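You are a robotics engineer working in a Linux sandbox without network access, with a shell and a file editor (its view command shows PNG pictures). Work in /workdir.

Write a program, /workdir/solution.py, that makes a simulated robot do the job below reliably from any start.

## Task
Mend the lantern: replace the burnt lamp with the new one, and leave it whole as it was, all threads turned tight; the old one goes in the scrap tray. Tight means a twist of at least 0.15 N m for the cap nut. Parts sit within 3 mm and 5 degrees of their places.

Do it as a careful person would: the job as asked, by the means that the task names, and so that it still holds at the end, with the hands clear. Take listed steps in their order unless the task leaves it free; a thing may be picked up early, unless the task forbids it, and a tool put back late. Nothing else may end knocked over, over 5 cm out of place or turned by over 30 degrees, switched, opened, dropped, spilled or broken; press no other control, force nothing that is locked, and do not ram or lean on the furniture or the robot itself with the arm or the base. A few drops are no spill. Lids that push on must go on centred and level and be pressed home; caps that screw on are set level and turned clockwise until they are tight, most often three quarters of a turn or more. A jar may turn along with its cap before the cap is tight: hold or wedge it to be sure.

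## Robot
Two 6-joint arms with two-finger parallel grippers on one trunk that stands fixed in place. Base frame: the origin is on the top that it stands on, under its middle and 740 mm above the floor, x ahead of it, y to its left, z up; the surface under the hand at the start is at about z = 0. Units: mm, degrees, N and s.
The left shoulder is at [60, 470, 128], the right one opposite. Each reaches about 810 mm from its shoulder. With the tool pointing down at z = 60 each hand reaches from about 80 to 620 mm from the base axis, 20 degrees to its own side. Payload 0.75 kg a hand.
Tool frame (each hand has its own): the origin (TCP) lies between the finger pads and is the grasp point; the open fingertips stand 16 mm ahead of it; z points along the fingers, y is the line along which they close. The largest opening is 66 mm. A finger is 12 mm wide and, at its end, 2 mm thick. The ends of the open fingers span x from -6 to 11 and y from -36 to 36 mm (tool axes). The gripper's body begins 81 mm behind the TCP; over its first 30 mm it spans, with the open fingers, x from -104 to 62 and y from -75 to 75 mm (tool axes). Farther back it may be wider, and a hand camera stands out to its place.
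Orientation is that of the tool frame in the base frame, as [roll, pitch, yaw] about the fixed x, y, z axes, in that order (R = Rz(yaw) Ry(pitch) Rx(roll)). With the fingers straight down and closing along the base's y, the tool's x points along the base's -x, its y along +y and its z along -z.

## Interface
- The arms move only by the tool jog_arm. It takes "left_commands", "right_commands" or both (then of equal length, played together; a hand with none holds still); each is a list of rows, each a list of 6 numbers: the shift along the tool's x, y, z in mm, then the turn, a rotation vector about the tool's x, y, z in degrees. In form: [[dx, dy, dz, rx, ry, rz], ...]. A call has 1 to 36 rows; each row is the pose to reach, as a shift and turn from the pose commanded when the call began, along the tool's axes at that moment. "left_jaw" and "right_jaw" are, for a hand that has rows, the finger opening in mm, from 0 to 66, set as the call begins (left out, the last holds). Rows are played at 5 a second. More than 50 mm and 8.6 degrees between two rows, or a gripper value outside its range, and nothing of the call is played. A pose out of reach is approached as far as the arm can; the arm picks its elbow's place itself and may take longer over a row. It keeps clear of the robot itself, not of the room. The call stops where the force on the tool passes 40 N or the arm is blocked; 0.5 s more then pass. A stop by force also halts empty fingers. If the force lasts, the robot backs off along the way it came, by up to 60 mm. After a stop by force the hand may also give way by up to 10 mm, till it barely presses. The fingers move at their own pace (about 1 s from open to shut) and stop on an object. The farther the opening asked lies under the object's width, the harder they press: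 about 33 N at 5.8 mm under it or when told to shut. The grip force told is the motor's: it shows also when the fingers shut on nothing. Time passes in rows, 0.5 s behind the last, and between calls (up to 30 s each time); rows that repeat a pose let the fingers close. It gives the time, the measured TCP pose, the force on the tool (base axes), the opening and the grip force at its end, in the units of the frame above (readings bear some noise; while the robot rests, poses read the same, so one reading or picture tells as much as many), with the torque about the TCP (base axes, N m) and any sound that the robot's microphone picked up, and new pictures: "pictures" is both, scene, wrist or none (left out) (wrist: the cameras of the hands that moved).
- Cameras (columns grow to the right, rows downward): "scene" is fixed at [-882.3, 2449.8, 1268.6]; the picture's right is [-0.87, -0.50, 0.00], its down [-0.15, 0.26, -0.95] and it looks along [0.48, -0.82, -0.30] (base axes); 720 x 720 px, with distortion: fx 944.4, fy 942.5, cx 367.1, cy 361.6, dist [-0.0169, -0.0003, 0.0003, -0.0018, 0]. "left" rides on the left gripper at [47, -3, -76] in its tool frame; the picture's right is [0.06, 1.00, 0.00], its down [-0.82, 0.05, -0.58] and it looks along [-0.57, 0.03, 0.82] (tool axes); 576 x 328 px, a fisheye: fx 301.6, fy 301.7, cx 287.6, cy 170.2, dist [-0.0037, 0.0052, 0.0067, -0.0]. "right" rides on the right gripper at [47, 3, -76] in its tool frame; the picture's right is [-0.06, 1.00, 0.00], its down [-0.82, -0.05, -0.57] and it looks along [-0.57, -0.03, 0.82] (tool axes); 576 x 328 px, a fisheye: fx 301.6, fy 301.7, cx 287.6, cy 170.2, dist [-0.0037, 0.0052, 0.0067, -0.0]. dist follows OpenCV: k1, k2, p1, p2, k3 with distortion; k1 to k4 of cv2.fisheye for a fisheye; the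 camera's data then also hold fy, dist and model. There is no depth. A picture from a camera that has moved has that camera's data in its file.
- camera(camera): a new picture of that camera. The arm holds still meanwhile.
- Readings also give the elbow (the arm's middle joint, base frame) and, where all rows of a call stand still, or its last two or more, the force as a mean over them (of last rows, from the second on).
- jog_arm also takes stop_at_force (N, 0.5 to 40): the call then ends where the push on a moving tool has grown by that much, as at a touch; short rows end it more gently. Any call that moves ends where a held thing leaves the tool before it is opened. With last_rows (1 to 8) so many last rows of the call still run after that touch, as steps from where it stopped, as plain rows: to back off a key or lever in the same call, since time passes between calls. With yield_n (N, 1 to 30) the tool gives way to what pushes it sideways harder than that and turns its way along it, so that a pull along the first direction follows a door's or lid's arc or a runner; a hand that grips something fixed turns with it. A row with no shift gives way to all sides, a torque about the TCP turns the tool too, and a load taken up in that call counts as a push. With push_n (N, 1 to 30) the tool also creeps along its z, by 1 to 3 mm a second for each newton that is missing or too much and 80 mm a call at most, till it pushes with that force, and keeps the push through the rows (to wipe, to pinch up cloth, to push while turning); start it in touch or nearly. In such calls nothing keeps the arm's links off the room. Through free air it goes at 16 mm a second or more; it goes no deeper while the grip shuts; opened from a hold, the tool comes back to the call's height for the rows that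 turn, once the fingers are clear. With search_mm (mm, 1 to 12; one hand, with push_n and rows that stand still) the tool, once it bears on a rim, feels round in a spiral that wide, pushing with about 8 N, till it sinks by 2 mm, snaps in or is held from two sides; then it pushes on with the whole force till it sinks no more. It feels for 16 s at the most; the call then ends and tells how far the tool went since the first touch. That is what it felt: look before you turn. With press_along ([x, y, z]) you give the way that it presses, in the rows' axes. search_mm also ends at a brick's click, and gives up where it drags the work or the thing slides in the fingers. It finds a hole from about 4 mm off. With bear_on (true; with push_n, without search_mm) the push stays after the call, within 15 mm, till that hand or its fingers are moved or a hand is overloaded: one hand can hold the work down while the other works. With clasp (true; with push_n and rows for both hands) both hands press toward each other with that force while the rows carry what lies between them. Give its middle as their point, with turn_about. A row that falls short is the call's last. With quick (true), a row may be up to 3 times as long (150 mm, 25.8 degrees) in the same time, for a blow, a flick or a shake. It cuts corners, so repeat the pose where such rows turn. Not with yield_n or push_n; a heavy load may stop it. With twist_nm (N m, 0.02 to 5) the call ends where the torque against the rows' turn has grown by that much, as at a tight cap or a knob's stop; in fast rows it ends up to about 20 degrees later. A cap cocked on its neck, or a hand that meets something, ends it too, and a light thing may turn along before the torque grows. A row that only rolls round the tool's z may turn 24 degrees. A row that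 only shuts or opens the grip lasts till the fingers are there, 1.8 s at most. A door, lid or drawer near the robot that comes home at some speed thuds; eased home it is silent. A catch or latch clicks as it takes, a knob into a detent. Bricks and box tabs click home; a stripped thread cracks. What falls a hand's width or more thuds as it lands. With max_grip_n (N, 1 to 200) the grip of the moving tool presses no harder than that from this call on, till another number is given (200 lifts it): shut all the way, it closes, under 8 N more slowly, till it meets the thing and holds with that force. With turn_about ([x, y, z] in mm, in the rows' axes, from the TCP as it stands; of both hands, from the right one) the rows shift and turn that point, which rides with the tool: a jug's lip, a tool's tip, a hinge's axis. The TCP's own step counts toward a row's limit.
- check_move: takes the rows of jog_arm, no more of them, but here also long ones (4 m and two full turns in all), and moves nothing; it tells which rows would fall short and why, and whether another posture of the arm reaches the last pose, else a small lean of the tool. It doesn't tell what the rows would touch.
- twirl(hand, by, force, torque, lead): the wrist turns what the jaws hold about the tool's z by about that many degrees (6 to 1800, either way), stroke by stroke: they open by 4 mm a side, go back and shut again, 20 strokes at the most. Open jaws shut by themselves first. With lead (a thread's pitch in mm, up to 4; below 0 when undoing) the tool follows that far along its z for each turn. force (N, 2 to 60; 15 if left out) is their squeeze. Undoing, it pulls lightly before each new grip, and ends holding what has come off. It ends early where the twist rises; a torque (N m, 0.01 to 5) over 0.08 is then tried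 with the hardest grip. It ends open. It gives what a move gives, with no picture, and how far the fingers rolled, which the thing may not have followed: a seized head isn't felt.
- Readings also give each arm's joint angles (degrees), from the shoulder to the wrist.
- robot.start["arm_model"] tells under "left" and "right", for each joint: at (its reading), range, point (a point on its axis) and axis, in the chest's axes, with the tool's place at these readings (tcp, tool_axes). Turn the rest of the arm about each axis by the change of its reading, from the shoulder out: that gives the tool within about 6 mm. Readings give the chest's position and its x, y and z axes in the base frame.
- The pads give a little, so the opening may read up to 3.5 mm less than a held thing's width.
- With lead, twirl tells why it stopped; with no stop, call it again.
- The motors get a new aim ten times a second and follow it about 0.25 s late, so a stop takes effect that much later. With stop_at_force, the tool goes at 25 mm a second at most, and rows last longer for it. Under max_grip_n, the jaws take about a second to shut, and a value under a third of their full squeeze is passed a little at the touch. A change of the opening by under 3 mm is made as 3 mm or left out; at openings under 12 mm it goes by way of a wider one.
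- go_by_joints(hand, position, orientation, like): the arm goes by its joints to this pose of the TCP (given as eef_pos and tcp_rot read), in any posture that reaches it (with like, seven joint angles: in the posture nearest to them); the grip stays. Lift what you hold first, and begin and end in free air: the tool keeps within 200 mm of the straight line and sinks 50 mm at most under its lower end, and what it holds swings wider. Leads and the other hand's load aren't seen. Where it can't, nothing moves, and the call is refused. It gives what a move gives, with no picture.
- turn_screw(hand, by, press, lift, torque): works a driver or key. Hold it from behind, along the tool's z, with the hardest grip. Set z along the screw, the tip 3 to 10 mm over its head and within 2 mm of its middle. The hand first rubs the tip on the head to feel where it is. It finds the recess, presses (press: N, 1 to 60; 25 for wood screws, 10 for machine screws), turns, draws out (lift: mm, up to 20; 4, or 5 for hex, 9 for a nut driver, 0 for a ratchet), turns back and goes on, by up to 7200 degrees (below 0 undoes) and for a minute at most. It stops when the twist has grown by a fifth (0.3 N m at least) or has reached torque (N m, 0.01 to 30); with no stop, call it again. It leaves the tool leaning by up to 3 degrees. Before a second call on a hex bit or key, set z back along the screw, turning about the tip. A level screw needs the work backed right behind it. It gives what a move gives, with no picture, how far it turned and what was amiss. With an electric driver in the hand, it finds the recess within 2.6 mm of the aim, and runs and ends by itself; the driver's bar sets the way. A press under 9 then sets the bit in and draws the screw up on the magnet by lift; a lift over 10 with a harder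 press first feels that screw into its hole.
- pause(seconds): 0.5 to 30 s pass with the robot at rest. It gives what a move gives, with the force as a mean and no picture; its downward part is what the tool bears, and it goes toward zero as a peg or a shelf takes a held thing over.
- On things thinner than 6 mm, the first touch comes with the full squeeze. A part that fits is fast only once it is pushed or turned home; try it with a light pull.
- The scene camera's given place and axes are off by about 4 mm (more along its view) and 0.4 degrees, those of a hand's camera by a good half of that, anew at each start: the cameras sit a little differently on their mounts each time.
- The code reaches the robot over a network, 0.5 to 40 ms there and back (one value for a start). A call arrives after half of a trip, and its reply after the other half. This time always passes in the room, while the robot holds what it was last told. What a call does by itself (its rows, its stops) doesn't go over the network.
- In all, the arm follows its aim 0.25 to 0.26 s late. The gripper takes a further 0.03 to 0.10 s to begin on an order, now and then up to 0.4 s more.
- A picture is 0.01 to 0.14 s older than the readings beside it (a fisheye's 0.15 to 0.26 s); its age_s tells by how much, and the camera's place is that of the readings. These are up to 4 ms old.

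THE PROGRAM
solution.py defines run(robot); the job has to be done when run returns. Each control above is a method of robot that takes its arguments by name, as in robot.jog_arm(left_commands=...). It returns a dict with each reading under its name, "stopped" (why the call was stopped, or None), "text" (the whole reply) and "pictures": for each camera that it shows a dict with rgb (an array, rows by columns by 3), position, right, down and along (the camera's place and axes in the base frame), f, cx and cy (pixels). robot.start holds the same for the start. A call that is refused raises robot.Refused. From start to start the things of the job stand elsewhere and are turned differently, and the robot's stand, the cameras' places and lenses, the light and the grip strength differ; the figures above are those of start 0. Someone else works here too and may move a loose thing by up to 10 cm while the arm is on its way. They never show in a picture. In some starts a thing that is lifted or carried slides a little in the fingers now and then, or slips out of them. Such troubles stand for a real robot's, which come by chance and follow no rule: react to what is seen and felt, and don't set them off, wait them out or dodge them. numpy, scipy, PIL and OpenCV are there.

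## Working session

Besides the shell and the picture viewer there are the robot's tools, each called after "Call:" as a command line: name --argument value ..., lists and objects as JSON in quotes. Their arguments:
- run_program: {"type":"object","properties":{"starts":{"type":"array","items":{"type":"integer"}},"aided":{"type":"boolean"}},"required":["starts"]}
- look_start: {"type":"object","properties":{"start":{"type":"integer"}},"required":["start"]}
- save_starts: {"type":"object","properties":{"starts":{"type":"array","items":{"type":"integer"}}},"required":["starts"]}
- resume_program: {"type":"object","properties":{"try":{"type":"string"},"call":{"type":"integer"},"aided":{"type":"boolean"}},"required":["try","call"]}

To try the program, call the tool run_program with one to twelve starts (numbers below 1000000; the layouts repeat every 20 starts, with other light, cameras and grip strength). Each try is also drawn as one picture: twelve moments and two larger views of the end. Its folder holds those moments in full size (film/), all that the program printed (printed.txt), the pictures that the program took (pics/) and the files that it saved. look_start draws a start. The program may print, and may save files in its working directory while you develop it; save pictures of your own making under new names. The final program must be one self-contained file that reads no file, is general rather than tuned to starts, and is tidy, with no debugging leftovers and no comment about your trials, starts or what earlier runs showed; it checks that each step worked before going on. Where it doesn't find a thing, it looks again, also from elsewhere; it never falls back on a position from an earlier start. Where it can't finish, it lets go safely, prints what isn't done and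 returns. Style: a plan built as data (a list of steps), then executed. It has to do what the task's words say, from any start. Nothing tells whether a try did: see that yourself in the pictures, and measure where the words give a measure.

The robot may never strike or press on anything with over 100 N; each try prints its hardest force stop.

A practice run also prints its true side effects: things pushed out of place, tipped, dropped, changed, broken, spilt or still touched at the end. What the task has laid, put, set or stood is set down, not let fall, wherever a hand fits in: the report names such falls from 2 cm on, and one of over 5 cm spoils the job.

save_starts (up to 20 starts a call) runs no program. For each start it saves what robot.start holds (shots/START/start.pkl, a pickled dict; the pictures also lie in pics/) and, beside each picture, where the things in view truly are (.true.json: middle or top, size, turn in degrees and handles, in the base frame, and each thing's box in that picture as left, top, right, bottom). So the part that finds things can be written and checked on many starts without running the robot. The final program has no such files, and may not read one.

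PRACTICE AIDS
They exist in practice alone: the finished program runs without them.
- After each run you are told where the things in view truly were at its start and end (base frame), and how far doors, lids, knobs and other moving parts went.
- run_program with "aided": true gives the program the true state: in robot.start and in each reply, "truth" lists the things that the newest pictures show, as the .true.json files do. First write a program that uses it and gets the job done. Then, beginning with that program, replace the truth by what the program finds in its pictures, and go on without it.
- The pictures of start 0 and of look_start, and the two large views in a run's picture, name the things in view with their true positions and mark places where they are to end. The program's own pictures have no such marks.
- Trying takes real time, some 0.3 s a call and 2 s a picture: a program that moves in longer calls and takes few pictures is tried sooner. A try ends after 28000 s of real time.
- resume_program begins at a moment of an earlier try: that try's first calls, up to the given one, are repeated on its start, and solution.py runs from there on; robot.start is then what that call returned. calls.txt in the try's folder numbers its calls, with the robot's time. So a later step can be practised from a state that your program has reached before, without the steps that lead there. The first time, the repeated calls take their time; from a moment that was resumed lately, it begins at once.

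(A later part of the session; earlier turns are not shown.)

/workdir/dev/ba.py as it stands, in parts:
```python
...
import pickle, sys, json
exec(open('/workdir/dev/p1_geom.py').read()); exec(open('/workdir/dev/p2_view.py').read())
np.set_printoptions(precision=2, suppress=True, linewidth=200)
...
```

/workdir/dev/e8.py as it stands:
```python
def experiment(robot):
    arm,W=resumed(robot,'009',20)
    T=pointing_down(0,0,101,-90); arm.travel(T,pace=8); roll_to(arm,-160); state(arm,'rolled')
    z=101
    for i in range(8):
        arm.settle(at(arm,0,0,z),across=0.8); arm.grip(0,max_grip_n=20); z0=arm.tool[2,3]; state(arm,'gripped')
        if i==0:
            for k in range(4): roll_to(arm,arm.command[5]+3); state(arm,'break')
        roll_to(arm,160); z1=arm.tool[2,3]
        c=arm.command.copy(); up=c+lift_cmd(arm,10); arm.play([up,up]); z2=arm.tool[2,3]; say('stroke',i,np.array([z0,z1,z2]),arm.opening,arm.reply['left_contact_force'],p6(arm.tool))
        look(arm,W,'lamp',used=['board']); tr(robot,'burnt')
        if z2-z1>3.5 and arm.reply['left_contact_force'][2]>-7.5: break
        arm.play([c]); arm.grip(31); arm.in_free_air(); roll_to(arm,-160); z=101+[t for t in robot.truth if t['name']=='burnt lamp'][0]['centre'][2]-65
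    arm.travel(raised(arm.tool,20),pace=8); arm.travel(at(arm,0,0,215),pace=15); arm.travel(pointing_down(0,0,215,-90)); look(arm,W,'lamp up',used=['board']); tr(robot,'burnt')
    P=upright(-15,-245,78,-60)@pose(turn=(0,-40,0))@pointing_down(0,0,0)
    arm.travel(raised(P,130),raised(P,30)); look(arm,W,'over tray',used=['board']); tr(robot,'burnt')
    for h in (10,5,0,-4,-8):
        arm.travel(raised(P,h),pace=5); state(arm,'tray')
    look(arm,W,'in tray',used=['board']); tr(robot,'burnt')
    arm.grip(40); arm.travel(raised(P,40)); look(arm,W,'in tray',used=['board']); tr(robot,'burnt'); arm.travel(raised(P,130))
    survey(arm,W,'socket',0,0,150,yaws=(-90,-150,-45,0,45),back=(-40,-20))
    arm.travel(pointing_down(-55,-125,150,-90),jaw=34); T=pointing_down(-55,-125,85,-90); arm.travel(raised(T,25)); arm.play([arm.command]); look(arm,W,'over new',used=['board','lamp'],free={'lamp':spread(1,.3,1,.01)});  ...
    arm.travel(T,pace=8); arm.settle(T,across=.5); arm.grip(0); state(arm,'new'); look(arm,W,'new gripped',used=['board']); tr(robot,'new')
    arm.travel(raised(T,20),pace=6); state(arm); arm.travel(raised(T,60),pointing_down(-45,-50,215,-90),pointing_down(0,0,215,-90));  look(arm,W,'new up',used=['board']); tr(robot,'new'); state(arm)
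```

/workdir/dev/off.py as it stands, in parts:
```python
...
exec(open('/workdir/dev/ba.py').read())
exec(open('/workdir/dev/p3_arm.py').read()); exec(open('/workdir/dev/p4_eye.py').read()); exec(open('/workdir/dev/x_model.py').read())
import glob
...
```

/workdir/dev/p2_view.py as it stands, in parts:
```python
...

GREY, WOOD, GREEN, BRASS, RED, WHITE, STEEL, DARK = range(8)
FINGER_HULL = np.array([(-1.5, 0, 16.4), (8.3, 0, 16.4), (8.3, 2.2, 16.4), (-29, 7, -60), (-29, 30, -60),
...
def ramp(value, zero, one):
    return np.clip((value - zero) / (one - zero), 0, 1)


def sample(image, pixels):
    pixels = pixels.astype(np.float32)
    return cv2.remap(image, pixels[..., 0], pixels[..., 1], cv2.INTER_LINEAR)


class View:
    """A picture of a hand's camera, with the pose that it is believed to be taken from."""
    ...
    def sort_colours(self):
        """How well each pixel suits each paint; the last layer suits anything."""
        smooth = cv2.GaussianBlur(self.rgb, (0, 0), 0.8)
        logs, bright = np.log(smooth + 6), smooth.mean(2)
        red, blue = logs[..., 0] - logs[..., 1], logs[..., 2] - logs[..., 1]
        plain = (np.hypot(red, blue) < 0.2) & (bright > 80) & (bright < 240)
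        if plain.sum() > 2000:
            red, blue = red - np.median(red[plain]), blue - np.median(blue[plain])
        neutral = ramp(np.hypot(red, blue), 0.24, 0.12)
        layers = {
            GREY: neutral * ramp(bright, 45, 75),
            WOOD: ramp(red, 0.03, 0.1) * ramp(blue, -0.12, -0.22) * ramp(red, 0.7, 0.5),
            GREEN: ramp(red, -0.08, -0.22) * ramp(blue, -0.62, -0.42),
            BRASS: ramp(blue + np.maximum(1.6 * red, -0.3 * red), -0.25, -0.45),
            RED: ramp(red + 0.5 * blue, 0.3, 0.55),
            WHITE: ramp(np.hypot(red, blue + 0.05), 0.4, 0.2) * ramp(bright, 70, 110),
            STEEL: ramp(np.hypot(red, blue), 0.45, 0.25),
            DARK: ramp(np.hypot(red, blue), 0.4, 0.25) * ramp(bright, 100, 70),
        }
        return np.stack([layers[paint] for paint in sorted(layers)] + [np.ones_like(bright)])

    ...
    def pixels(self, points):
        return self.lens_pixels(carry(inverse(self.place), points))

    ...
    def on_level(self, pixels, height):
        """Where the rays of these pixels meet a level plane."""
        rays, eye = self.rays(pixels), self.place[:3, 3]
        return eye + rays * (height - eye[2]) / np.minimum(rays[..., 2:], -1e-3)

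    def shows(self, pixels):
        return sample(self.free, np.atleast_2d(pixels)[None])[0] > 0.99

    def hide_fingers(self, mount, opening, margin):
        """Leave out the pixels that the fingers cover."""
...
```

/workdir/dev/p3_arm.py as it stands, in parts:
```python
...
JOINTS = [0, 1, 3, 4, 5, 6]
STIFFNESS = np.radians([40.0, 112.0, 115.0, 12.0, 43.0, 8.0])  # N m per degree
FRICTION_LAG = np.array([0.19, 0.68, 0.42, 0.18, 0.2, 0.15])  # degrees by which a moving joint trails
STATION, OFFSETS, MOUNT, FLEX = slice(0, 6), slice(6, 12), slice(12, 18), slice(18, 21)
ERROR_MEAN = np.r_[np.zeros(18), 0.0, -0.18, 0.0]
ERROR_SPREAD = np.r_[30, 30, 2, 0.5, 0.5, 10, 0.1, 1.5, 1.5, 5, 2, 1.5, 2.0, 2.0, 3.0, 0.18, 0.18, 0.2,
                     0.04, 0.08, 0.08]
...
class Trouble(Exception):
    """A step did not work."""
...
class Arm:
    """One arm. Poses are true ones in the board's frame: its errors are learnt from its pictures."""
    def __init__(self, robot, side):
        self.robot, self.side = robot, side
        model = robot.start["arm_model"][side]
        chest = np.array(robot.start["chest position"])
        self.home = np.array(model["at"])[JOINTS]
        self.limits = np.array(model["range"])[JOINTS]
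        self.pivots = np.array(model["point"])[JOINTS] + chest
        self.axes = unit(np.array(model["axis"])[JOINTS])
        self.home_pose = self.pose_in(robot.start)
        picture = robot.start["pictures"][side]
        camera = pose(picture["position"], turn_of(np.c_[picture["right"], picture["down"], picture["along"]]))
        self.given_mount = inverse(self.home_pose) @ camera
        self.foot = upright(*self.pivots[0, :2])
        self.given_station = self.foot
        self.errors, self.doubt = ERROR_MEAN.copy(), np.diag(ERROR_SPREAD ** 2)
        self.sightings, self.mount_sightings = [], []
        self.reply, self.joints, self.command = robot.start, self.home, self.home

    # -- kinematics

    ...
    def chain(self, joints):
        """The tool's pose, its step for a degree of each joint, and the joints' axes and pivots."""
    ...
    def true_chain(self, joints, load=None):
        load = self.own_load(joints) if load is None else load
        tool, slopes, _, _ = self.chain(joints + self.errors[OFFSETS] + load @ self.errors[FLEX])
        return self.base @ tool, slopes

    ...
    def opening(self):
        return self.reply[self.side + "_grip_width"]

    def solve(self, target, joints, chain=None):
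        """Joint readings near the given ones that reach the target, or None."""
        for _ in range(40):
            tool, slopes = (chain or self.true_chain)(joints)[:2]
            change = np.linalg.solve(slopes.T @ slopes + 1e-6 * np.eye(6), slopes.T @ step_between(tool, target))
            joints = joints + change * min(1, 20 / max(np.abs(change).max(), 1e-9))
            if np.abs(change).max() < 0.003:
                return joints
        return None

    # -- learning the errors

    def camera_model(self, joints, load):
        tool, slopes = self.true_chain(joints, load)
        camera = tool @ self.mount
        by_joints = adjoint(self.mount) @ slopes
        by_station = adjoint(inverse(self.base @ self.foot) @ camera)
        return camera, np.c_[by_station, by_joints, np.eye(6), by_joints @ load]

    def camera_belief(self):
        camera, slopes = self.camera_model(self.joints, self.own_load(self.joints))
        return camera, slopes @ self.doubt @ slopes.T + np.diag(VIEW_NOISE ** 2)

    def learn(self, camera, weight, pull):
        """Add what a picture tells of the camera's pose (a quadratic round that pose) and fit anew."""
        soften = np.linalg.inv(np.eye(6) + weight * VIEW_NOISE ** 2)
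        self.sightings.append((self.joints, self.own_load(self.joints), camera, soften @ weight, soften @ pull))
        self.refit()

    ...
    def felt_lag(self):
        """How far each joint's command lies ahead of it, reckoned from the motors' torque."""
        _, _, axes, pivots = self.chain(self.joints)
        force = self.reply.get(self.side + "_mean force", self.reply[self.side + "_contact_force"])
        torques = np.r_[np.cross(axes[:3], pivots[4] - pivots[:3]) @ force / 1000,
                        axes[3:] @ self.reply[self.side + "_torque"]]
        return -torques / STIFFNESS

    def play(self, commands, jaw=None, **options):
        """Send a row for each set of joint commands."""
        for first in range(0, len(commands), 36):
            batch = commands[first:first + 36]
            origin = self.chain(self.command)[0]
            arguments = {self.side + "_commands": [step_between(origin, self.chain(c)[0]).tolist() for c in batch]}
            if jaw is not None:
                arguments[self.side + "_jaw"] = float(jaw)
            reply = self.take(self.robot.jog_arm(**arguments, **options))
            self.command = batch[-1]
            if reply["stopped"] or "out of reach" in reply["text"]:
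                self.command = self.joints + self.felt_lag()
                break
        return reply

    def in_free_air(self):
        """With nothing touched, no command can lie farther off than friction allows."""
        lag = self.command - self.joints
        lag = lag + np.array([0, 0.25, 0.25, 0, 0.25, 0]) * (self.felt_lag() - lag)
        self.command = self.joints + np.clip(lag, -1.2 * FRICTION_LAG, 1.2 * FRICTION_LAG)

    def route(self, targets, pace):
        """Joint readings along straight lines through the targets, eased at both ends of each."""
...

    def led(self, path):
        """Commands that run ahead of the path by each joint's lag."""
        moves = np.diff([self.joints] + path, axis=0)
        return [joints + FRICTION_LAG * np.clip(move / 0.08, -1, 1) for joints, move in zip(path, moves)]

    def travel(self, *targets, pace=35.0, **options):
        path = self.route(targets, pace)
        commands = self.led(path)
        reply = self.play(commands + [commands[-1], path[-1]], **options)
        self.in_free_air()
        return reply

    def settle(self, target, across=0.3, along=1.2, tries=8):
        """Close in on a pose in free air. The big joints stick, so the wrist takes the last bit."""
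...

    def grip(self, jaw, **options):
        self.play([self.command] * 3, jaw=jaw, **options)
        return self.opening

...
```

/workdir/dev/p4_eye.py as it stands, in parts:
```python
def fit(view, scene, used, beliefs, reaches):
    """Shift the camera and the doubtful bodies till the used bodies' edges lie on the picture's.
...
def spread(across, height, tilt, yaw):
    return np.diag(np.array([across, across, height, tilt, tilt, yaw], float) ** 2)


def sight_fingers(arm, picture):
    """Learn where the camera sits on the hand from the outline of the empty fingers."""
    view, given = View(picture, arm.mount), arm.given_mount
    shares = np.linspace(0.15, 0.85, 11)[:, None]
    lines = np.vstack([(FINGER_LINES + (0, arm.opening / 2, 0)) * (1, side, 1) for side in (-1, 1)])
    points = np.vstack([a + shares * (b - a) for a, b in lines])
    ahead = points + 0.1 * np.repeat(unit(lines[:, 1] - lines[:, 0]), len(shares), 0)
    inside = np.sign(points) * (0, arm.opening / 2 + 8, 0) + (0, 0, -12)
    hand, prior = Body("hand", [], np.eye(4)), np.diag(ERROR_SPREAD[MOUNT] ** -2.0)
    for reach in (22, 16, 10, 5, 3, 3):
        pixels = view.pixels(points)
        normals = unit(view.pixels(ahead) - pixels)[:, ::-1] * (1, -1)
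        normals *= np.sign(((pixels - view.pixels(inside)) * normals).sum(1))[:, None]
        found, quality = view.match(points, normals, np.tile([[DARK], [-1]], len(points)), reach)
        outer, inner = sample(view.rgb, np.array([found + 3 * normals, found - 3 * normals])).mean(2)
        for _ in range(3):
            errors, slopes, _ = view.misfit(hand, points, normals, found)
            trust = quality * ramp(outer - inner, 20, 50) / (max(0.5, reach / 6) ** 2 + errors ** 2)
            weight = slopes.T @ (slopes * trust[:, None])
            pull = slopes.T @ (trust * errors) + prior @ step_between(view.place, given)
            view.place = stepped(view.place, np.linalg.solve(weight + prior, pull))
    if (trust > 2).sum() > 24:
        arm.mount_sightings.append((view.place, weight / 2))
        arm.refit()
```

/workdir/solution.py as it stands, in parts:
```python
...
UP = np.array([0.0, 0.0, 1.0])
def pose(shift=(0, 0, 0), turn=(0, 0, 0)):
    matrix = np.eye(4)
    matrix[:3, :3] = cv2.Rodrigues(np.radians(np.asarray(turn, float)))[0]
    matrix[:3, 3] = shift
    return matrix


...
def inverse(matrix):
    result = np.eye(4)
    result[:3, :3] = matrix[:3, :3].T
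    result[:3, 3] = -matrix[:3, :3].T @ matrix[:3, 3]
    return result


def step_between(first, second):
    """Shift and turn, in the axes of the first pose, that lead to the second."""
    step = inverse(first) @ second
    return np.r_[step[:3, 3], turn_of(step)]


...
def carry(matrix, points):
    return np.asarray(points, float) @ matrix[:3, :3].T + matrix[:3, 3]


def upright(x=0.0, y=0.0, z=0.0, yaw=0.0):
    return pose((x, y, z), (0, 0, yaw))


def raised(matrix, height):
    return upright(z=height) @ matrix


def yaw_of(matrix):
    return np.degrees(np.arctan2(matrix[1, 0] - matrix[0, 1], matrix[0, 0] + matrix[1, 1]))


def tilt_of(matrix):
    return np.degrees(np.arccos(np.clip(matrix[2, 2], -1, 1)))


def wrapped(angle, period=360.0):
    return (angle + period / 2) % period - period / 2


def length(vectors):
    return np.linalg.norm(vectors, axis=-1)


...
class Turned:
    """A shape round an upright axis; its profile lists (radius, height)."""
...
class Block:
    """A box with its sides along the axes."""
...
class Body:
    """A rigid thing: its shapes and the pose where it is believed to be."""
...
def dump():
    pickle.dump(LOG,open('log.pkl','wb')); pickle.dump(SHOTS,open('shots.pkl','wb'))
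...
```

```bash
cd /workdir && mkdir -p dev/old && cp dev/p*.py dev/old/ && python3 - <<'E'
import re
p='dev/p2_view.py'; s=open(p).read()
s=s.replace("GREY, WOOD, GREEN, BRASS, RED, WHITE, STEEL, DARK = range(8)","ANY, GREY, WOOD, GREEN, BRASS, RED, BROWN, WHITE, AMBER, STEEL, DARK = range(-1, 10)")
s=s.replace("GREEN: ramp(red, -0.08, -0.22) * ramp(blue, -0.62, -0.42),","GREEN: ramp(red, -0.06, -0.15) * ramp(blue, -0.62, -0.42),")
s=s.replace("BRASS: ramp(blue + np.maximum(1.6 * red, -0.3 * red), -0.25, -0.45),","BRASS: ramp(blue + np.abs(red), -0.12, -0.26),")
s=s.replace("""            WHITE: ramp""","""            BROWN: ramp(red, 0.1, 0.2) * ramp(blue, -0.08, -0.18) * ramp(bright, 160, 120),
            AMBER: ramp(blue - 0.5 * red, -0.03, -0.07) * ramp(np.hypot(red, blue), 0.5, 0.35),
            WHITE: ramp""")
open(p,'w').write(s)
p='dev/p4_eye.py'; s=open(p).read()
s=s.replace("[[DARK], [-1]]","[[DARK], [ANY]]")
open(p,'w').write(s)
p='dev/p3_arm.py'; s=open(p).read()
s=s.replace('''STIFFNESS = np.radians([40.0, 112.0, 115.0, 12.0, 43.0, 8.0])  # N m per degree
''','''STIFFNESS = np.radians([76.0, 290.0, 205.0, 14.0, 23.0, 6.0])  # N m per degree, against a load
FELT_STIFFNESS = np.radians([40.0, 112.0, 115.0, 12.0, 43.0, 8.0])  # as the readings show it in free air
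''').replace("return -torques / STIFFNESS","return -torques / FELT_STIFFNESS")
s=s.replace('''        self.given_station = self.foot
        self.errors, self.doubt = ERROR_MEAN.copy(), np.diag(ERROR_SPREAD ** 2)
        self.sightings, self.mount_sightings = [], []
        self.reply, self.joints, self.command = robot.start, self.home, self.home
''','''        self.reply, self.joints, self.command = robot.start, self.home, self.home
        self.start_learning(np.eye(4))
''')
s=s.replace('''    # -- learning the errors
''','''    # -- learning the errors

    def start_learning(self, base):
        """Forget all that was learnt, and begin from this guess at the pose of the robot's base."""
        self.given_station = base @ self.foot
        self.errors, self.doubt = ERROR_MEAN.copy(), np.diag(ERROR_SPREAD ** 2)
        self.sightings, self.mount_sightings = [], []
''')
s=s.replace('''                self.command = self.joints + self.felt_lag()
                break
''','''                self.command = self.joints + self.felt_lag()
                raise Trouble(f"the {self.side} arm stopped: {reply['stopped'] or 'out of reach'}")
''')
s=s.replace('''    def led(self, path):''','''    def reaches(self, *targets):
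        try:
            return bool(self.route(targets, 150.0))
        except Trouble:
            return False

    def led(self, path):''')
i=s.index("    def grip(self, jaw")
s=s[:i]+'''    def ease_to(self, command, rows=2):
        """Take the commands, rather than the tool, steadily to new values."""
        step = step_between(self.chain(self.command)[0], self.chain(command)[0])
        rows = max(rows, 1 + int(length(step[:3]) / 15 + length(step[3:]) / 4))
        return self.play(list(np.linspace(self.command, command, rows + 1)[1:]))

    def press(self, force):
        """Let the commands run so far ahead that the tool presses with this force."""
        tool, slopes = self.true_chain(self.joints)
        torques = np.degrees(np.asarray(force, float) @ tool[:3, :3] @ slopes[:3]) / 1000
        return self.ease_to(self.joints + torques / STIFFNESS, 3)

    def relax(self):
        self.press((0, 0, 0))

    def lift_by(self, height):
        """The change of the joints that takes the tool straight up."""
        return self.route([raised(self.tool, height)], 100.0)[-1] - self.joints

    def dip(self, depth):
        """Lower the tool by the shoulder alone, so that it does not stray sideways."""
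        command = self.command.copy()
        command[1] = self.joints[1] + depth / self.true_chain(self.joints)[1][2, 1] + 0.75 * FRICTION_LAG[1]
        self.play([*np.linspace(self.command, command, 6)[1:], command])

    def roll_to(self, angle, **options):
        count = 1 + int(abs(angle - self.command[5]) / 23)
        angles = np.linspace(self.command[5], angle, count + 1)[1:]
        self.play([np.r_[self.command[:5], a] for a in angles], **options)

    def grip(self, jaw):
        self.play([self.command] * 3, jaw=jaw)

    def picture(self):
        self.play([self.command])
        return self.robot.camera(camera=self.side)["pictures"][self.side]


def pointing(x, y, z, yaw=0.0, lean=0.0):
    """The tool's pose with the fingers down, or leaning toward where its camera looks (along x at yaw 0)."""
    return upright(x, y, z, yaw) @ pose(turn=(0, 180 - lean, 0))


def heading_of(tool):
    return np.degrees(np.arctan2(-tool[0, 1], tool[1, 1]))
'''
s=s.replace('''        return self.reply[self.side + "_grip_width"]
''','''        return self.reply[self.side + "_grip_width"]

    @property
    def upward_force(self):
        return self.reply[self.side + "_contact_force"][2]

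    @property
    def twist(self):
        return self.reply[self.side + "_torque"][2]
''')
open(p,'w').write(s)
E
cat > dev/p5_world.py <<'E'


# ---------------------------------------------------------------- the things
# The board's frame has its origin on the work top, under the middle of the lantern's jig; x points away from the robot.

MAT = 14.0
MAT_SPAN = ((-104.4, 222.7), (-427.7, 427.7))
RODS = ((0, 48), (0, -48))
HOLDER = upright(-55, -125, 19.3)
TRAY_FLOOR = 4.0

NUT = [Turned(BRASS, [(0, 0), (6.6, 0), (6.6, 9), (11, 9), (11, 22.1), (0, 22.1)])]
HOOD = [Turned(GREEN, [(0, 1.9), (70.6, 1.9), (63.4, 13.9), (29.8, 13.9), (12.9, 27.6), (12.9, 44.9), (0, 50)]),
        *(Turned(ANY, [(3.8, 13.92), (0, 13.92)], rod) for rod in RODS)]
RING = [Turned(GREEN, [(22.9, 11), (56, 11), (64.8, 1.8), (57.5, 13.8), (27.4, 13.8), (27.4, 38.9), (22.9, 38.9),
                       (22.9, 11)], soft=(0, 1, 7)),
        *(Turned(GREEN, [(6.9, 13.8), (6.9, 38.9), (4.25, 38.9)], rod) for rod in RODS),
        *(Turned(ANY, [(4.25, 38.9), (0, 38.9)], rod, soft=(0,)) for rod in RODS)]
TUBE = [Turned(AMBER, [(18.3, 0), (21.9, 0), (21.9, 70.8), (18.3, 70.8), (18.3, 0)], soft=(0, 4))]
BASE = [Block(GREEN, (-58.9, 58.9), (-58.9, 58.9), (MAT, 31.6)),
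        Turned(GREEN, [(56, 30), (56, 40), (0, 40)], soft=(0, 1)),
        *(Turned(STEEL, [(2.9, 40), (2.9, 124.7), (2, 126), (0, 126)], rod) for rod in RODS)]


def lamp_shapes(sides, top):
    return [Turned(sides, [(6, 9), (11.25, 9), (11.25, 61.8), (10.2, 63), (7, 63)], soft=(0,)),
            Turned(top, [(7, 63), (0, 63)], soft=(0,)), Turned(ANY, [(0, 0), (6, 0), (6, 9)], soft=(2,))]


def both_ways(paint, across, along, heights):
    """Four like walls round a square."""
    walls = [np.array(across) * side for side in (-1, 1)]
    return [Block(paint, *spans, heights) for wall in walls for spans in ((wall, along), (along, wall))]


def edgeless(block):
    block.points = block.tangents = np.zeros((0, 3))
    return block


TRAY = [edgeless(Block(RED, (-53, 53), (-53, 53), (0, TRAY_FLOOR))), *both_ways(RED, (50, 55), (-50, 50), (0, 28))]
BOARD = [edgeless(Block(WOOD, (-300, 300), (-700, 700), (-10, 0))), Block(GREY, *MAT_SPAN, (MAT - 0.1, MAT), 10),
         Block(WOOD, (-74.8, -35.2), (-144.8, -105.2), (MAT, 25.6)),
         *(wall for span in ((-68.3, -39), (-11.6, 11.6), (39, 68.3))
           for wall in both_ways(WOOD, (60.8, 68.3), span, (MAT, 22.2)))]


class Part(Body):
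    """A part of the lantern.

    seat: its place on the base. hold, width: height of the grip over its foot, and its width there.
    entries: heights over the seat at which it meets another part, and that part. store: where it waits.
    """

    def __init__(self, name, shapes, seat, hold=0, width=0, entries=(), store=None):
        self.seat, self.hold, self.width, self.entries, self.store = upright(*seat), hold, width, entries, store
        self.is_round = all(isinstance(shape, Turned) and not shape.centre.any() for shape in shapes)
        super().__init__(name, shapes, self.seat)

    def doubt(self, across, height, tilt, yaw):
        return spread(across, height, tilt, 0.01 if self.is_round else yaw)


def make_parts():
    parts = [
        Part("base", BASE, (0, 0, 0)),
        Part("lower ring", RING, (0, 0, 45)),
        Part("burnt lamp", lamp_shapes(BROWN, STEEL), (0, 0, 33.6), 65.5, 22.5),
        Part("new lamp", lamp_shapes(WHITE, BRASS), (0, 0, 33.6), 66, 22.5, [(9, "base")]),
        Part("tube", TUBE, (0, 0, 40.5), 67, 43.8, [(43.5, "lower ring")], (0, 250)),
        Part("upper ring", RING, (0, 0, 73), 37, 54.8, [(42, "base"), (27.5, "tube")], (110, 185)),
        Part("hood", HOOD, (0, 0, 101), 42, 25.8, [(14, "base")], (110, 340)),
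        Part("left nut", NUT, (*RODS[0], 115), 24, 21, [(11, "base")], (-55, 125)),
        Part("right nut", NUT, (*RODS[1], 115), 24, 21, [(11, "base")], (-55, 180)),
    ]
    return {part.name: part for part in parts}


# ---------------------------------------------------------------- room for the hand

HAND = np.array([[(-25, 0, -102), (24, 76, -81)], [(20, 0, -92), (62, 13, -68)],
                 [(-30, 0, -230), (30, 30, -95)], [(-118, 0, -150), (-25, 26, -100)]], float)
FINGER = np.array([[(-7, 0, 0), (12, 9, 16.4)], [(-17, 1, -28), (17, 21, 0)], [(-29, 5, -81), (17, 55, -36)]])


def hand_boxes(opening):
    """The half of the hand on the side of the tool's y."""
    return np.vstack([HAND, FINGER + (0, opening / 2, 0)])


def corners_of(boxes, tool):
    corners = [(box[i, 0], side * box[1, 1], box[k, 2]) for box in boxes for i in (0, 1) for k in (0, 1)
               for side in (-1, 1)]
    return carry(tool, corners)


def points_of(bodies):
    return np.vstack([carry(body.place, shape.points) for body in bodies for shape in body.shapes])


def clearance(tool, opening, points):
    """The least distance from the hand, coming down to this pose, to the points, the mat and what stands beyond it."""
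    corners = corners_of(HAND, tool)
    least = min(corners[:, 2].min() - MAT, MAT_SPAN[0][1] + 10 - corners[:, 0].max())
    for height in range(0, 141, 20):
        local = carry(inverse(raised(tool, height)), points)
        local[:, 1] = np.abs(local[:, 1])
        for low, high in hand_boxes(opening):
            least = min(least, length(local - np.clip(local, low, high)).min())
    return least
E
cat > dev/p6_job.py <<'E'


# ---------------------------------------------------------------- searching a picture


def patches(mask, smallest):
    """The pixels of each patch of the mask, largest first."""
    count, labels, stats, _ = cv2.connectedComponentsWithStats(mask.astype(np.uint8))
    order = sorted(range(1, count), key=lambda label: -stats[label, cv2.CC_STAT_AREA])
    return [np.argwhere(labels == label)[:, ::-1] for label in order if stats[label, cv2.CC_STAT_AREA] >= smallest]


def lantern_guesses(view):
    """Places of the whole lantern that suit the picture: two brass patches, a rod's spacing apart, on green."""
    brass = cv2.morphologyEx((view.paints[BRASS] * view.free > 0.8).astype(np.uint8), cv2.MORPH_CLOSE, np.ones((3, 3)))
    nuts = []
    for patch in patches(cv2.morphologyEx(brass, cv2.MORPH_OPEN, np.ones((4, 4))), 60):
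        middle, radius = cv2.minEnclosingCircle(view.on_level(patch, 130)[:, :2].astype(np.float32))
        if 7 < radius < 24:
            nuts.append(np.array(middle))
    guesses = []
    for left in nuts:
        for right in nuts:
            x, y = left - right
            if y > abs(x) and abs(np.hypot(x, y) - 96) < 15:
                place = upright(*(left + right) / 2, yaw=np.degrees(np.arctan2(-x, y)))
                hood = view.pixels(carry(place, [(across, 0, 120) for across in range(-50, 51, 10)]))
                guesses.append((sample(view.paints[GREEN], hood[None]).mean(), place))
    return [place for green, place in sorted(guesses, key=lambda guess: -guess[0]) if green > 0.5]


def tray_guesses(view):
    """Places of the tray that suit the picture: a red square of its size."""
    guesses = []
    for patch in patches(view.paints[RED] * view.free > 0.5, 400):
        middle, sides, yaw = cv2.minAreaRect(view.on_level(patch, MAT + 26)[:, :2].astype(np.float32))
        if 92 < min(sides) and max(sides) < 150:
            guesses.append(upright(*middle, MAT, wrapped(yaw, 90)))
    return guesses


# ---------------------------------------------------------------- the job

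HEADING = -90.0  # the working hand's camera looks to the robot's right, where it can
GUARD = {"stop_at_force": 22.0}
WIDE, NEAR = (30, 30, 20, 12, 6, 3), (12, 6, 3)  # how far edges are looked for, in pixels, round by round
LOOKOUTS = {"left": [(200, 100, 310, 0), (190, -30, 310, 0), (200, 230, 310, 0), (130, 100, 310, 0), (300, 60, 320, 0)],
            "right": [(-20, -110, 280, 80), (-90, -50, 280, 30), (0, -170, 280, 90)]}
ROUNDS = {"left": [(-70, 0, 260, 0), (-100, -90, 185, 0), (-30, -70, 205, 70), (-90, 60, 175, 0), (-60, 115, 150, -60),
                   (80, 90, 200, -130), (0, 90, 230, -90)],
          "right": [(-20, -150, 240, 90), (30, -135, 165, 110, 10), (-90, -80, 170, 50, 15), (0, -135, 140, 90, 30)]}
RESTS = {"left": (-20, 230, 260, HEADING), "right": (-40, -500, 260, 30)}
STROKE = 165.0  # the wrist rolls this far to either side
THREAD = 5.9  # turns, of 1 mm each, by which a nut runs down its rod
TIGHT, TIGHT_ENOUGH = 0.28, 0.2  # N m over the twist of a running nut
NUDGES = [(0, 0), (0, 0), (0.8, 0), (-0.8, 0), (0, 0.8), (0, -0.8), (1, 1), (-1, -1), (1, -1), (-1, 1)]


class Job:
    """The left arm does the work; the right one holds the lantern down while the lamp is pulled."""

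    def __init__(self, robot):
        self.arm, self.helper = Arm(robot, "left"), Arm(robot, "right")
        self.board, self.tray = Body("board", BOARD, np.eye(4)), Body("tray", TRAY)
        self.parts = make_parts()
        self.parts["new lamp"].place = HOLDER
        self.base = self.parts["base"]
        self.held, self.grip = None, None  # the part that is carried, and its pose in the tool's frame

    # -- what is known

    def scene(self):
        if self.held:
            self.held.place = self.arm.tool @ self.grip
        return [body for body in (self.board, self.tray, *self.parts.values()) if body.place is not None]

    def obstacles(self, *but):
        return points_of(body for body in self.scene() if body not in (self.held, *but))

    def seat_of(self, part):
        return upright(*self.base.place[:2, 3], yaw=yaw_of(self.base.place)) @ part.seat

    def off_seat(self, part):
        return part.place[:3, 3] - self.seat_of(part)[:3, 3]

    def is_on_lantern(self, part):
        return part is not self.held and length(self.off_seat(part)[:2]) < 12

    def is_seated(self, part):
        turned = 0 if part.is_round else wrapped(yaw_of(part.place) - yaw_of(self.base.place), 180)
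        return length(self.off_seat(part)) < 2.6 and tilt_of(part.place) < 3 and abs(turned) < 4

    # -- looking

    def view_of(self, arm, picture):
        view = View(picture, arm.camera_belief()[0])
        view.hide_fingers(arm.mount, arm.opening, 3)
        return view

    def match(self, arm, view, doubts, sure=(), reaches=NEAR):
        """Fit the doubted bodies to the view. Gives each body's score, and what the view tells of the camera."""
        beliefs = {view: arm.camera_belief(), **{body: (body.place, doubt) for body, doubt in doubts.items()}}
        view.place = beliefs[view][0]
        scores, *lesson = fit(view, self.scene(), [*sure, *doubts], beliefs, reaches)
        return {body: share * min(1, amount / 12) for body, (share, amount) in scores.items()}, lesson

    def look(self, doubts, reaches=NEAR):
        """Take a picture and measure the doubted bodies in it. Gives the view and the bodies that it shows."""
        view = self.view_of(self.arm, self.arm.picture())
        before = {body: body.place for body in doubts}
        scores, lesson = self.match(self.arm, view, doubts, [self.board], reaches)
        if scores[self.board] > 0.4:
            self.arm.learn(view.place, *lesson)
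        seen = [body for body in doubts if scores[body] > 0.45]
        for body in set(doubts) - set(seen):
            body.place = before[body]
        return view, seen

    def take_bearings(self, arm, picture, reaches):
        """Learn the arm's errors from a picture of things whose places are known."""
        if len(arm.mount_sightings) < 3:
            sight_fingers(arm, picture)
        view = self.view_of(arm, picture)
        known = [self.board, *filter(self.is_on_lantern, self.parts.values())]
        scores, lesson = self.match(arm, view, {}, known, reaches)
        good = scores.pop(self.board) > 0.4 and max(scores.values()) > 0.5
        if good:
            arm.learn(view.place, *lesson)
        return good

    def inspect(self, part):
        """Look down on the part's seat and measure all that is on the lantern."""
        x, y = part.seat[:2, 3]
        self.cross(pointing(x, y + 20, max(165, self.obstacles()[:, 2].max() + 30), HEADING), jaw=66)
        doubts = {other: other.doubt(1, 0.2, 0.2, 1) for other in self.parts.values() if self.is_on_lantern(other)}
        if part in doubts:
            doubts[part] = part.doubt(2, 3, 2, 2)
        return part in self.look(doubts)[1]

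    def find(self, part):
        """Look at the part from above."""
        if self.is_on_lantern(part):
            if self.inspect(part):
                return
        else:
            x, y = part.place[:2, 3]
            self.cross(pointing(x, y + 10, 170, HEADING), jaw=66)
            if self.look({part: part.doubt(4, 0.3, 0.5, 6)})[1]:
                return
        raise Trouble(f"the {part.name} is not to be seen")

    def see_held(self):
        """Measure how the part sits in the fingers."""
        view, part = self.view_of(self.arm, self.arm.picture()), self.held
        part.place = self.arm.tool @ self.grip
        scores, _ = self.match(self.arm, view, {part: part.doubt(1.5, 1.5, 2.5, 3)}, reaches=(8, 5, 3))
        if scores[part] > 0.35:
            self.grip = self.arm.mount @ inverse(view.place) @ part.place

    # -- moving

    def overhang(self, tool):
        """How far the hand or its load hangs below the TCP."""
        points = corners_of(hand_boxes(self.arm.opening), tool)
        if self.held:
            points = np.vstack([points, points_of([Body("load", self.held.shapes, tool @ self.grip)])])
        return tool[2, 3] - points[:, 2].min()

    def way_to(self, target):
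        """Up, across over everything, and down."""
        top, start = self.obstacles()[:, 2].max() + 14, self.arm.tool
        if length(target[:2, 3] - start[:2, 3]) < 5 and length(step_between(start, target)[3:]) < 10:
            return [target]
        corners = [raised(tool, max(0, top + self.overhang(tool) - tool[2, 3])) for tool in (start, target)]
        return [*corners, target]

    def cross(self, target, **options):
        self.arm.travel(*self.way_to(target), **options)

    def choose(self, options, opening, *but):
        """Of (drawback, tool pose) pairs, the best one that is in reach and leaves room round the hand."""
        points, best, merit = self.obstacles(*but), None, -np.inf
        for drawback, tool in sorted(options, key=lambda option: option[0]):
            if 12 - drawback <= merit:
                break
            room = min(clearance(tool, opening, points), 12)
            if room > 2 and room - drawback > merit and self.arm.reaches(*self.way_to(tool)):
                best, merit = tool, room - drawback
        if best is None:
            raise Trouble("the hand has no room there")
        return best

    # -- handling

    def close_on(self, part):
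        self.arm.grip(0)
        if not part.width - 3.5 < self.arm.opening < part.width + 2:
            raise Trouble(f"the fingers missed the {part.name}")

    def let_go(self):
        self.arm.relax()
        self.scene()
        self.held = None
        self.arm.grip(min(66, self.arm.opening + 11))
        self.arm.in_free_air()

    def approach(self, part, heading=HEADING, roll=None):
        """Bring the open fingers round an upright part, after a last look from close by."""
        arm, jaw = self.arm, min(66, part.width + 15)
        if part.is_round:
            part.place = part.place @ upright(yaw=-yaw_of(part.place))
        yaws = range(0, 360, 45) if part.shapes is not RING else (-120, -90, -60, 60, 90, 120)
        middle = upright(x=0 if part.shapes is NUT else -2)
        grips = [part.place @ pointing(0, 0, part.hold, yaw) @ middle for yaw in yaws]
        target = self.choose([(abs(wrapped(heading_of(grip) - heading)) / 30, grip) for grip in grips], jaw, part)
        hold = inverse(part.place) @ target
        self.cross(raised(target, 42), jaw=jaw)
        if not self.is_on_lantern(part) and not self.look({part: part.doubt(3, 0.2, 0.5, 5)})[1]:
            raise Trouble(f"the {part.name} has been moved")
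        target = part.place @ hold
        if roll is not None:
            arm.roll_to(roll)
            target = pointing(*target[:3, 3], heading_of(arm.tool))
        arm.travel(raised(target, 22), pace=12)
        arm.settle(raised(target, 22), across=1.5, along=3)
        arm.travel(target, pace=5, **GUARD)
        arm.settle(target, across=0.7)

    def carry_off(self, part):
        """Draw the gripped part straight up till it is free."""
        self.held, self.grip = part, inverse(self.arm.tool) @ part.place
        height = 10 + max(gap for gap, _ in part.entries or [(10, None)])
        self.arm.travel(raised(self.arm.tool, height), pace=5)
        if self.arm.upward_force < -12:
            raise Trouble(f"the {part.name} is stuck")
        self.see_held()

    def pick(self, part):
        self.approach(part)
        self.close_on(part)
        self.carry_off(part)

    def placings(self, place, yaws):
        """Options for the tool that put the held part at this place."""
        tools = [place @ upright(yaw=yaw) @ inverse(self.grip) for yaw in yaws]
        return [(abs(wrapped(heading_of(tool) - HEADING)) / 30, tool) for tool in tools]

    def set_down(self, tool):
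        """Carry the part to where this pose of the tool sets it down, and let go."""
        place = tool @ self.grip
        self.cross(raised(tool, 25))
        self.see_held()
        tool = place @ inverse(self.grip)
        self.arm.travel(raised(tool, 8), raised(tool, -3), pace=4)
        self.let_go()
        self.arm.travel(raised(self.arm.tool, 30), pace=10)

    def store(self):
        part, place = self.held, upright(*self.held.store, MAT)
        self.set_down(self.choose(self.placings(place, range(0, 360, 45)), self.arm.opening + 11))
        part.place = upright(*part.place[:2, 3], MAT, yaw_of(part.place))

    def insert(self):
        """Lower the held part onto its seat. At each entry it is lined up in the air and dipped in."""
        arm, part = self.arm, self.held
        yaws = range(0, 360, 45 if part.is_round else 180)
        goal = self.choose(self.placings(self.seat_of(part), yaws), min(66, arm.opening + 11)) @ self.grip
        self.cross(raised(goal @ inverse(self.grip), part.entries[0][0] + 12))
        for gap, name in part.entries:
            aside = np.clip(self.off_seat(self.parts[name])[:2], -1, 1)
            for count, nudge in enumerate(NUDGES):
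                if count < 2:
                    self.see_held()
                entry = upright(*(aside + nudge), gap) @ goal @ inverse(self.grip)
                arm.travel(raised(entry, 4), pace=5)
                arm.settle(raised(entry, 2.5), across=0.4)
                arm.dip(8)
                if arm.tool[2, 3] < entry[2, 3] - 2.5:
                    break
                arm.travel(raised(entry, 6), pace=5)
            else:
                raise Trouble(f"the {part.name} does not go onto the {name}")
        rest = raised(entry, THREAD - gap if part.shapes is NUT else -gap)
        arm.travel(raised(rest, -2), pace=4, **GUARD)
        if arm.tool[2, 3] > rest[2, 3] + 3:
            raise Trouble(f"the {part.name} does not go down")

    # -- the steps of the plan

    def rest(self, side):
        arm = self.arm if side == "left" else self.helper
        arm.travel(raised(arm.tool, max(0, 220 - arm.tool[2, 3])), pointing(*RESTS[side]))

    def make_room(self):
        self.helper.travel(pointing(250, -420, 280))

    def find_lantern(self, side):
        """Search for the lantern with one hand's camera, then learn that arm's errors on a round of it."""
        arm = self.arm if side == "left" else self.helper
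        base = np.eye(4) if side == "left" else self.arm.base
        for lookout in LOOKOUTS[side]:
            arm.start_learning(base)
            arm.travel(raised(arm.tool, max(0, 260 - arm.tool[2, 3])), pointing(*lookout), jaw=66)
            picture = arm.picture()
            for guess in lantern_guesses(self.view_of(arm, picture)):
                arm.start_learning(inverse(guess) @ base)
                if self.take_bearings(arm, picture, WIDE):
                    return self.go_round(arm)
        arm.start_learning(base)
        raise Trouble("the lantern is not to be seen")

    def go_round(self, arm):
        for stop in ROUNDS[arm.side]:
            target = pointing(*stop)
            arm.travel(*(raised(tool, max(0, 205 - tool[2, 3])) for tool in (arm.tool, target)), target)
            if not self.take_bearings(arm, arm.picture(), WIDE[1:]) and len(arm.sightings) < 2:
                break
        if len(arm.sightings) < len(ROUNDS[arm.side]):
            raise Trouble("the pictures of the lantern do not agree")
        self.rest(arm.side)

    def find_tray(self):
        lookouts = [(-40, -110, 260, -90), (-60, -90, 260, -150), (20, -110, 260, -40), (-80, 0, 260, 180),
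                    (0, 200, 260, 0), (0, 150, 260, 90)]
        for lookout in lookouts:
            if not self.arm.reaches(*self.way_to(pointing(*lookout))):
                continue
            self.cross(pointing(*lookout))
            view, _ = self.look({})
            for self.tray.place in tray_guesses(view):
                if self.match(self.arm, view, {self.tray: spread(15, 4, 4, 10)}, reaches=WIDE)[0][self.tray] > 0.45:
                    return
            self.tray.place = None
        raise Trouble("the scrap tray is not to be seen")

    def take_off(self, name):
        part = self.parts[name]
        self.find(part)
        if self.is_on_lantern(part):
            self.unscrew(part) if part.shapes is NUT else self.pick(part)
            self.store()
            self.find(part)

    def regrip(self, nut, roll):
        arm = self.arm
        self.let_go()
        arm.roll_to(roll)
        arm.settle(pointing(*carry(nut.place, nut.hold * UP), heading_of(arm.tool)), across=0.8)
        self.close_on(nut)

    def unscrew(self, nut):
        arm, seat = self.arm, self.seat_of(nut)
        turns = max(0, self.off_seat(nut)[2])
        nut.place = upright(*carry(nut.place, 18 * UP)[:2], seat[2, 3] + turns)
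        self.approach(nut, roll=-STROKE)
        self.close_on(nut)
        while True:
            arm.roll_to(STROKE)
            turns += 2 * STROKE / 360
            nut.place[2, 3] = seat[2, 3] + min(turns, THREAD)
            if turns > THREAD + 0.25:
                before = arm.tool
                arm.ease_to(arm.command + arm.lift_by(10))
                if arm.tool[2, 3] > before[2, 3] + 3.5 and arm.upward_force > -7.5:
                    nut.place = arm.tool @ inverse(before) @ nut.place
                    return self.carry_off(nut)
            if turns > THREAD + 1.5:
                raise Trouble(f"the {nut.name} does not come off")
            self.regrip(nut, -STROKE)

    def hold_lantern(self):
        """The helper takes the lower ring by its near sleeve."""
        helper = self.helper
        self.rest("left")
        helper.travel(pointing(0, -200, 200, 90, 30), pointing(0, -130, 135, 90, 30), jaw=66)
        self.take_bearings(helper, helper.picture(), NEAR)
        target = self.base.place @ pointing(0, -54, 81, 90, 50)
        helper.travel(target @ upright(z=-55), target @ upright(z=-30), jaw=30)
        self.take_bearings(helper, helper.picture(), NEAR)
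        helper.travel(target, pace=8)
        helper.settle(target, across=1.2, along=2)
        helper.grip(0)
        if not 10 < helper.opening < 16:
            raise Trouble("the right hand missed the lantern")

    def release_lantern(self):
        helper = self.helper
        helper.relax()
        helper.grip(30)
        helper.in_free_air()
        helper.travel(helper.tool @ upright(z=-50), pace=15)
        helper.travel(pointing(0, -200, 200, 90, 30))
        self.rest("right")

    def pull_out(self, lamp):
        arm = self.arm
        try:
            self.hold_lantern()
            self.approach(lamp, heading=45)
            self.close_on(lamp)
            self.helper.press((0, 13, -20))
            before, step = arm.tool, arm.lift_by(20) / 20
            for _ in range(9):
                if "pop" in arm.ease_to(arm.command + 2.5 * step)["text"]:
                    break
            else:
                raise Trouble(f"the {lamp.name} does not come out")
            self.held, self.grip = lamp, inverse(before) @ lamp.place
            arm.in_free_air()
            arm.travel(raised(before, 25), pace=6)
        finally:
            if not self.held:
                arm.relax()
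            self.release_lantern()

    def scrap(self, name):
        lamp = self.parts[name]
        self.find_tray()
        self.find(lamp)
        self.pull_out(lamp)
        self.see_held()
        options = []
        for lean in (50, 60, 40, 70):
            for yaw in range(-180, 180, 15):
                tool = pointing(0, 0, 0, yaw, lean)
                foot = carry(self.tray.place, (0, 0, TRAY_FLOOR + 5)) + carry(upright(yaw=yaw), (28, 0, 0))
                tool = pose(foot - (tool @ self.grip)[:3, 3]) @ tool
                outward = foot - carry(self.arm.base, self.arm.pivots[0])
                askew = wrapped(yaw - np.degrees(np.arctan2(outward[1], outward[0])))
                options.append((abs(lean - 52) / 10 + abs(askew) / 20, tool))
        self.set_down(self.choose(options, 33))
        lamp.place = self.tray.place @ pose((30, 0, 15), (0, -90, 0))

    def put_on(self, name):
        part = self.parts[name]
        self.inspect(part)
        if self.is_seated(part):
            return
        self.find(part)
        self.pick(part)
        self.insert()
        if "lamp" in name:
            for force in range(6, 37, 5):
                if "snap" in self.arm.press(-force * UP)["text"]:
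                    break
            else:
                raise Trouble(f"the {name} does not snap in")
        else:
            self.arm.press(-6 * UP)
        self.let_go()
        self.arm.travel(raised(self.arm.tool, 30), pace=10)
        if not self.inspect(part) or not self.is_seated(part):
            raise Trouble(f"the {name} does not sit right")

    def screw_on(self, name):
        arm, nut = self.arm, self.parts[name]
        self.inspect(nut)
        seat = self.seat_of(nut)
        if self.is_on_lantern(nut):
            turns = self.off_seat(nut)[2]
            self.approach(nut, roll=STROKE)
            self.close_on(nut)
        else:
            self.find(nut)
            self.pick(nut)
            self.insert()
            self.held, turns = None, THREAD
            nut.place = raised(seat, turns)
            arm.relax()
            arm.roll_to(STROKE)
        running, twist, anchor = [], 0.0, None
        while twist < TIGHT:
            if turns < -1.5:
                raise Trouble(f"the {name} does not get tight")
            if arm.command[5] < 1 - STROKE:
                self.regrip(nut, STROKE)
                anchor = None
            if arm.command[5] > STROKE - 3:
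                arm.press(-4 * UP)
            step = 4 if twist > 0.07 else max(14, (turns - 0.4) * 360)
            step = min(step, arm.command[5] + STROKE)
            arm.roll_to(arm.command[5] - step, **({"twist_nm": 0.25} if step > 14 else {}))
            turns -= step / 360
            nut.place = raised(seat, max(turns, 0))
            felt = arm.twist - np.median([0.05, *running])
            if felt < 0.07 and twist < 0.12:
                running.append(arm.twist)
                twist, anchor = felt, None
                continue
            twist = max(twist, felt)
            anchor = arm.tool[:2, 3] if anchor is None else anchor
            if length(arm.tool[:2, 3] - anchor) > 1.5:
                break
        self.let_go()
        arm.travel(raised(arm.tool, 35), pace=10)
        if not self.inspect(nut) or not self.is_seated(nut) or twist < TIGHT_ENOUGH:
            raise Trouble(f"the {name} is not tight")

    def recover(self):
        """After a step that went wrong: put down what is still held, and get the hand clear."""
        arm = self.arm
        if not arm.sightings:
            return
        arm.relax()
        if self.held and arm.opening > self.held.width - 5 and self.held.store:
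            return self.store()
        self.let_go()
        arm.travel(raised(arm.tool, max(0, 185 - arm.tool[2, 3])), pace=10)


PLAN = [
    ("make room for the left hand", Job.make_room),
    ("find the lantern", Job.find_lantern, "left"),
    ("show it to the right hand", Job.find_lantern, "right"),
    ("find the scrap tray", Job.find_tray),
    ("take the left nut off", Job.take_off, "left nut"),
    ("take the right nut off", Job.take_off, "right nut"),
    ("take the hood off", Job.take_off, "hood"),
    ("take the upper ring off", Job.take_off, "upper ring"),
    ("take the tube out", Job.take_off, "tube"),
    ("lay the burnt lamp in the scrap tray", Job.scrap, "burnt lamp"),
    ("put the new lamp in", Job.put_on, "new lamp"),
    ("put the tube back", Job.put_on, "tube"),
    ("put the upper ring back", Job.put_on, "upper ring"),
    ("put the hood back", Job.put_on, "hood"),
    ("screw the left nut tight", Job.screw_on, "left nut"),
    ("screw the right nut tight", Job.screw_on, "right nut"),
    ("take the hand clear", Job.rest, "left"),
]
ATTEMPTS = 3


def carry_out(job, robot, text, action, *arguments):
    """Try one step of the plan till it has worked; tells whether it has."""
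    for _ in range(ATTEMPTS):
        try:
            action(job, *arguments)
            return True
        except (Trouble, robot.Refused) as trouble:
            print(f"{text}: {trouble}")
        try:
            job.recover()
        except (Trouble, robot.Refused) as trouble:
            print(f"getting clear: {trouble}")
    return False


def run(robot):
    job = Job(robot)
    for number, step in enumerate(PLAN):
        if not carry_out(job, robot, *step):
            print("Not done:", "; ".join(text for text, *_ in PLAN[number:]))
            return
    print("The lantern is mended.")
E
cat > dev/h.py <<'E'


# ======== practice harness (never part of the final file): logs only
import pickle, traceback, time, glob, copy
np.set_printoptions(precision=2, suppress=True, linewidth=250)
LOG=[]; SHOTS=[]; STATES=[]; _f=open('dbg.txt','w'); _t0=time.time(); RESUME=None; UPTO=99; FILM=False; _print=print
def say(*a): _print('#%d'%len(LOG),*a,file=_f,flush=True)
def print(*a): say('PRINT',*a); _print(*a)
def p6(T): return np.r_[T[:3,3],np.degrees(np.arcsin(np.clip(T[:2,2],-1,1)))*np.sign(T[2,2]),heading_of(T)].round(1)
class Spy:
    def __init__(s,r): s._r=r; s.start=r.start; s.Refused=r.Refused; s.truth=r.start.get('truth'); s.pic=None
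    def __getattr__(s,n):
        def f(**kw):
            try: res=getattr(s._r,n)(**kw)
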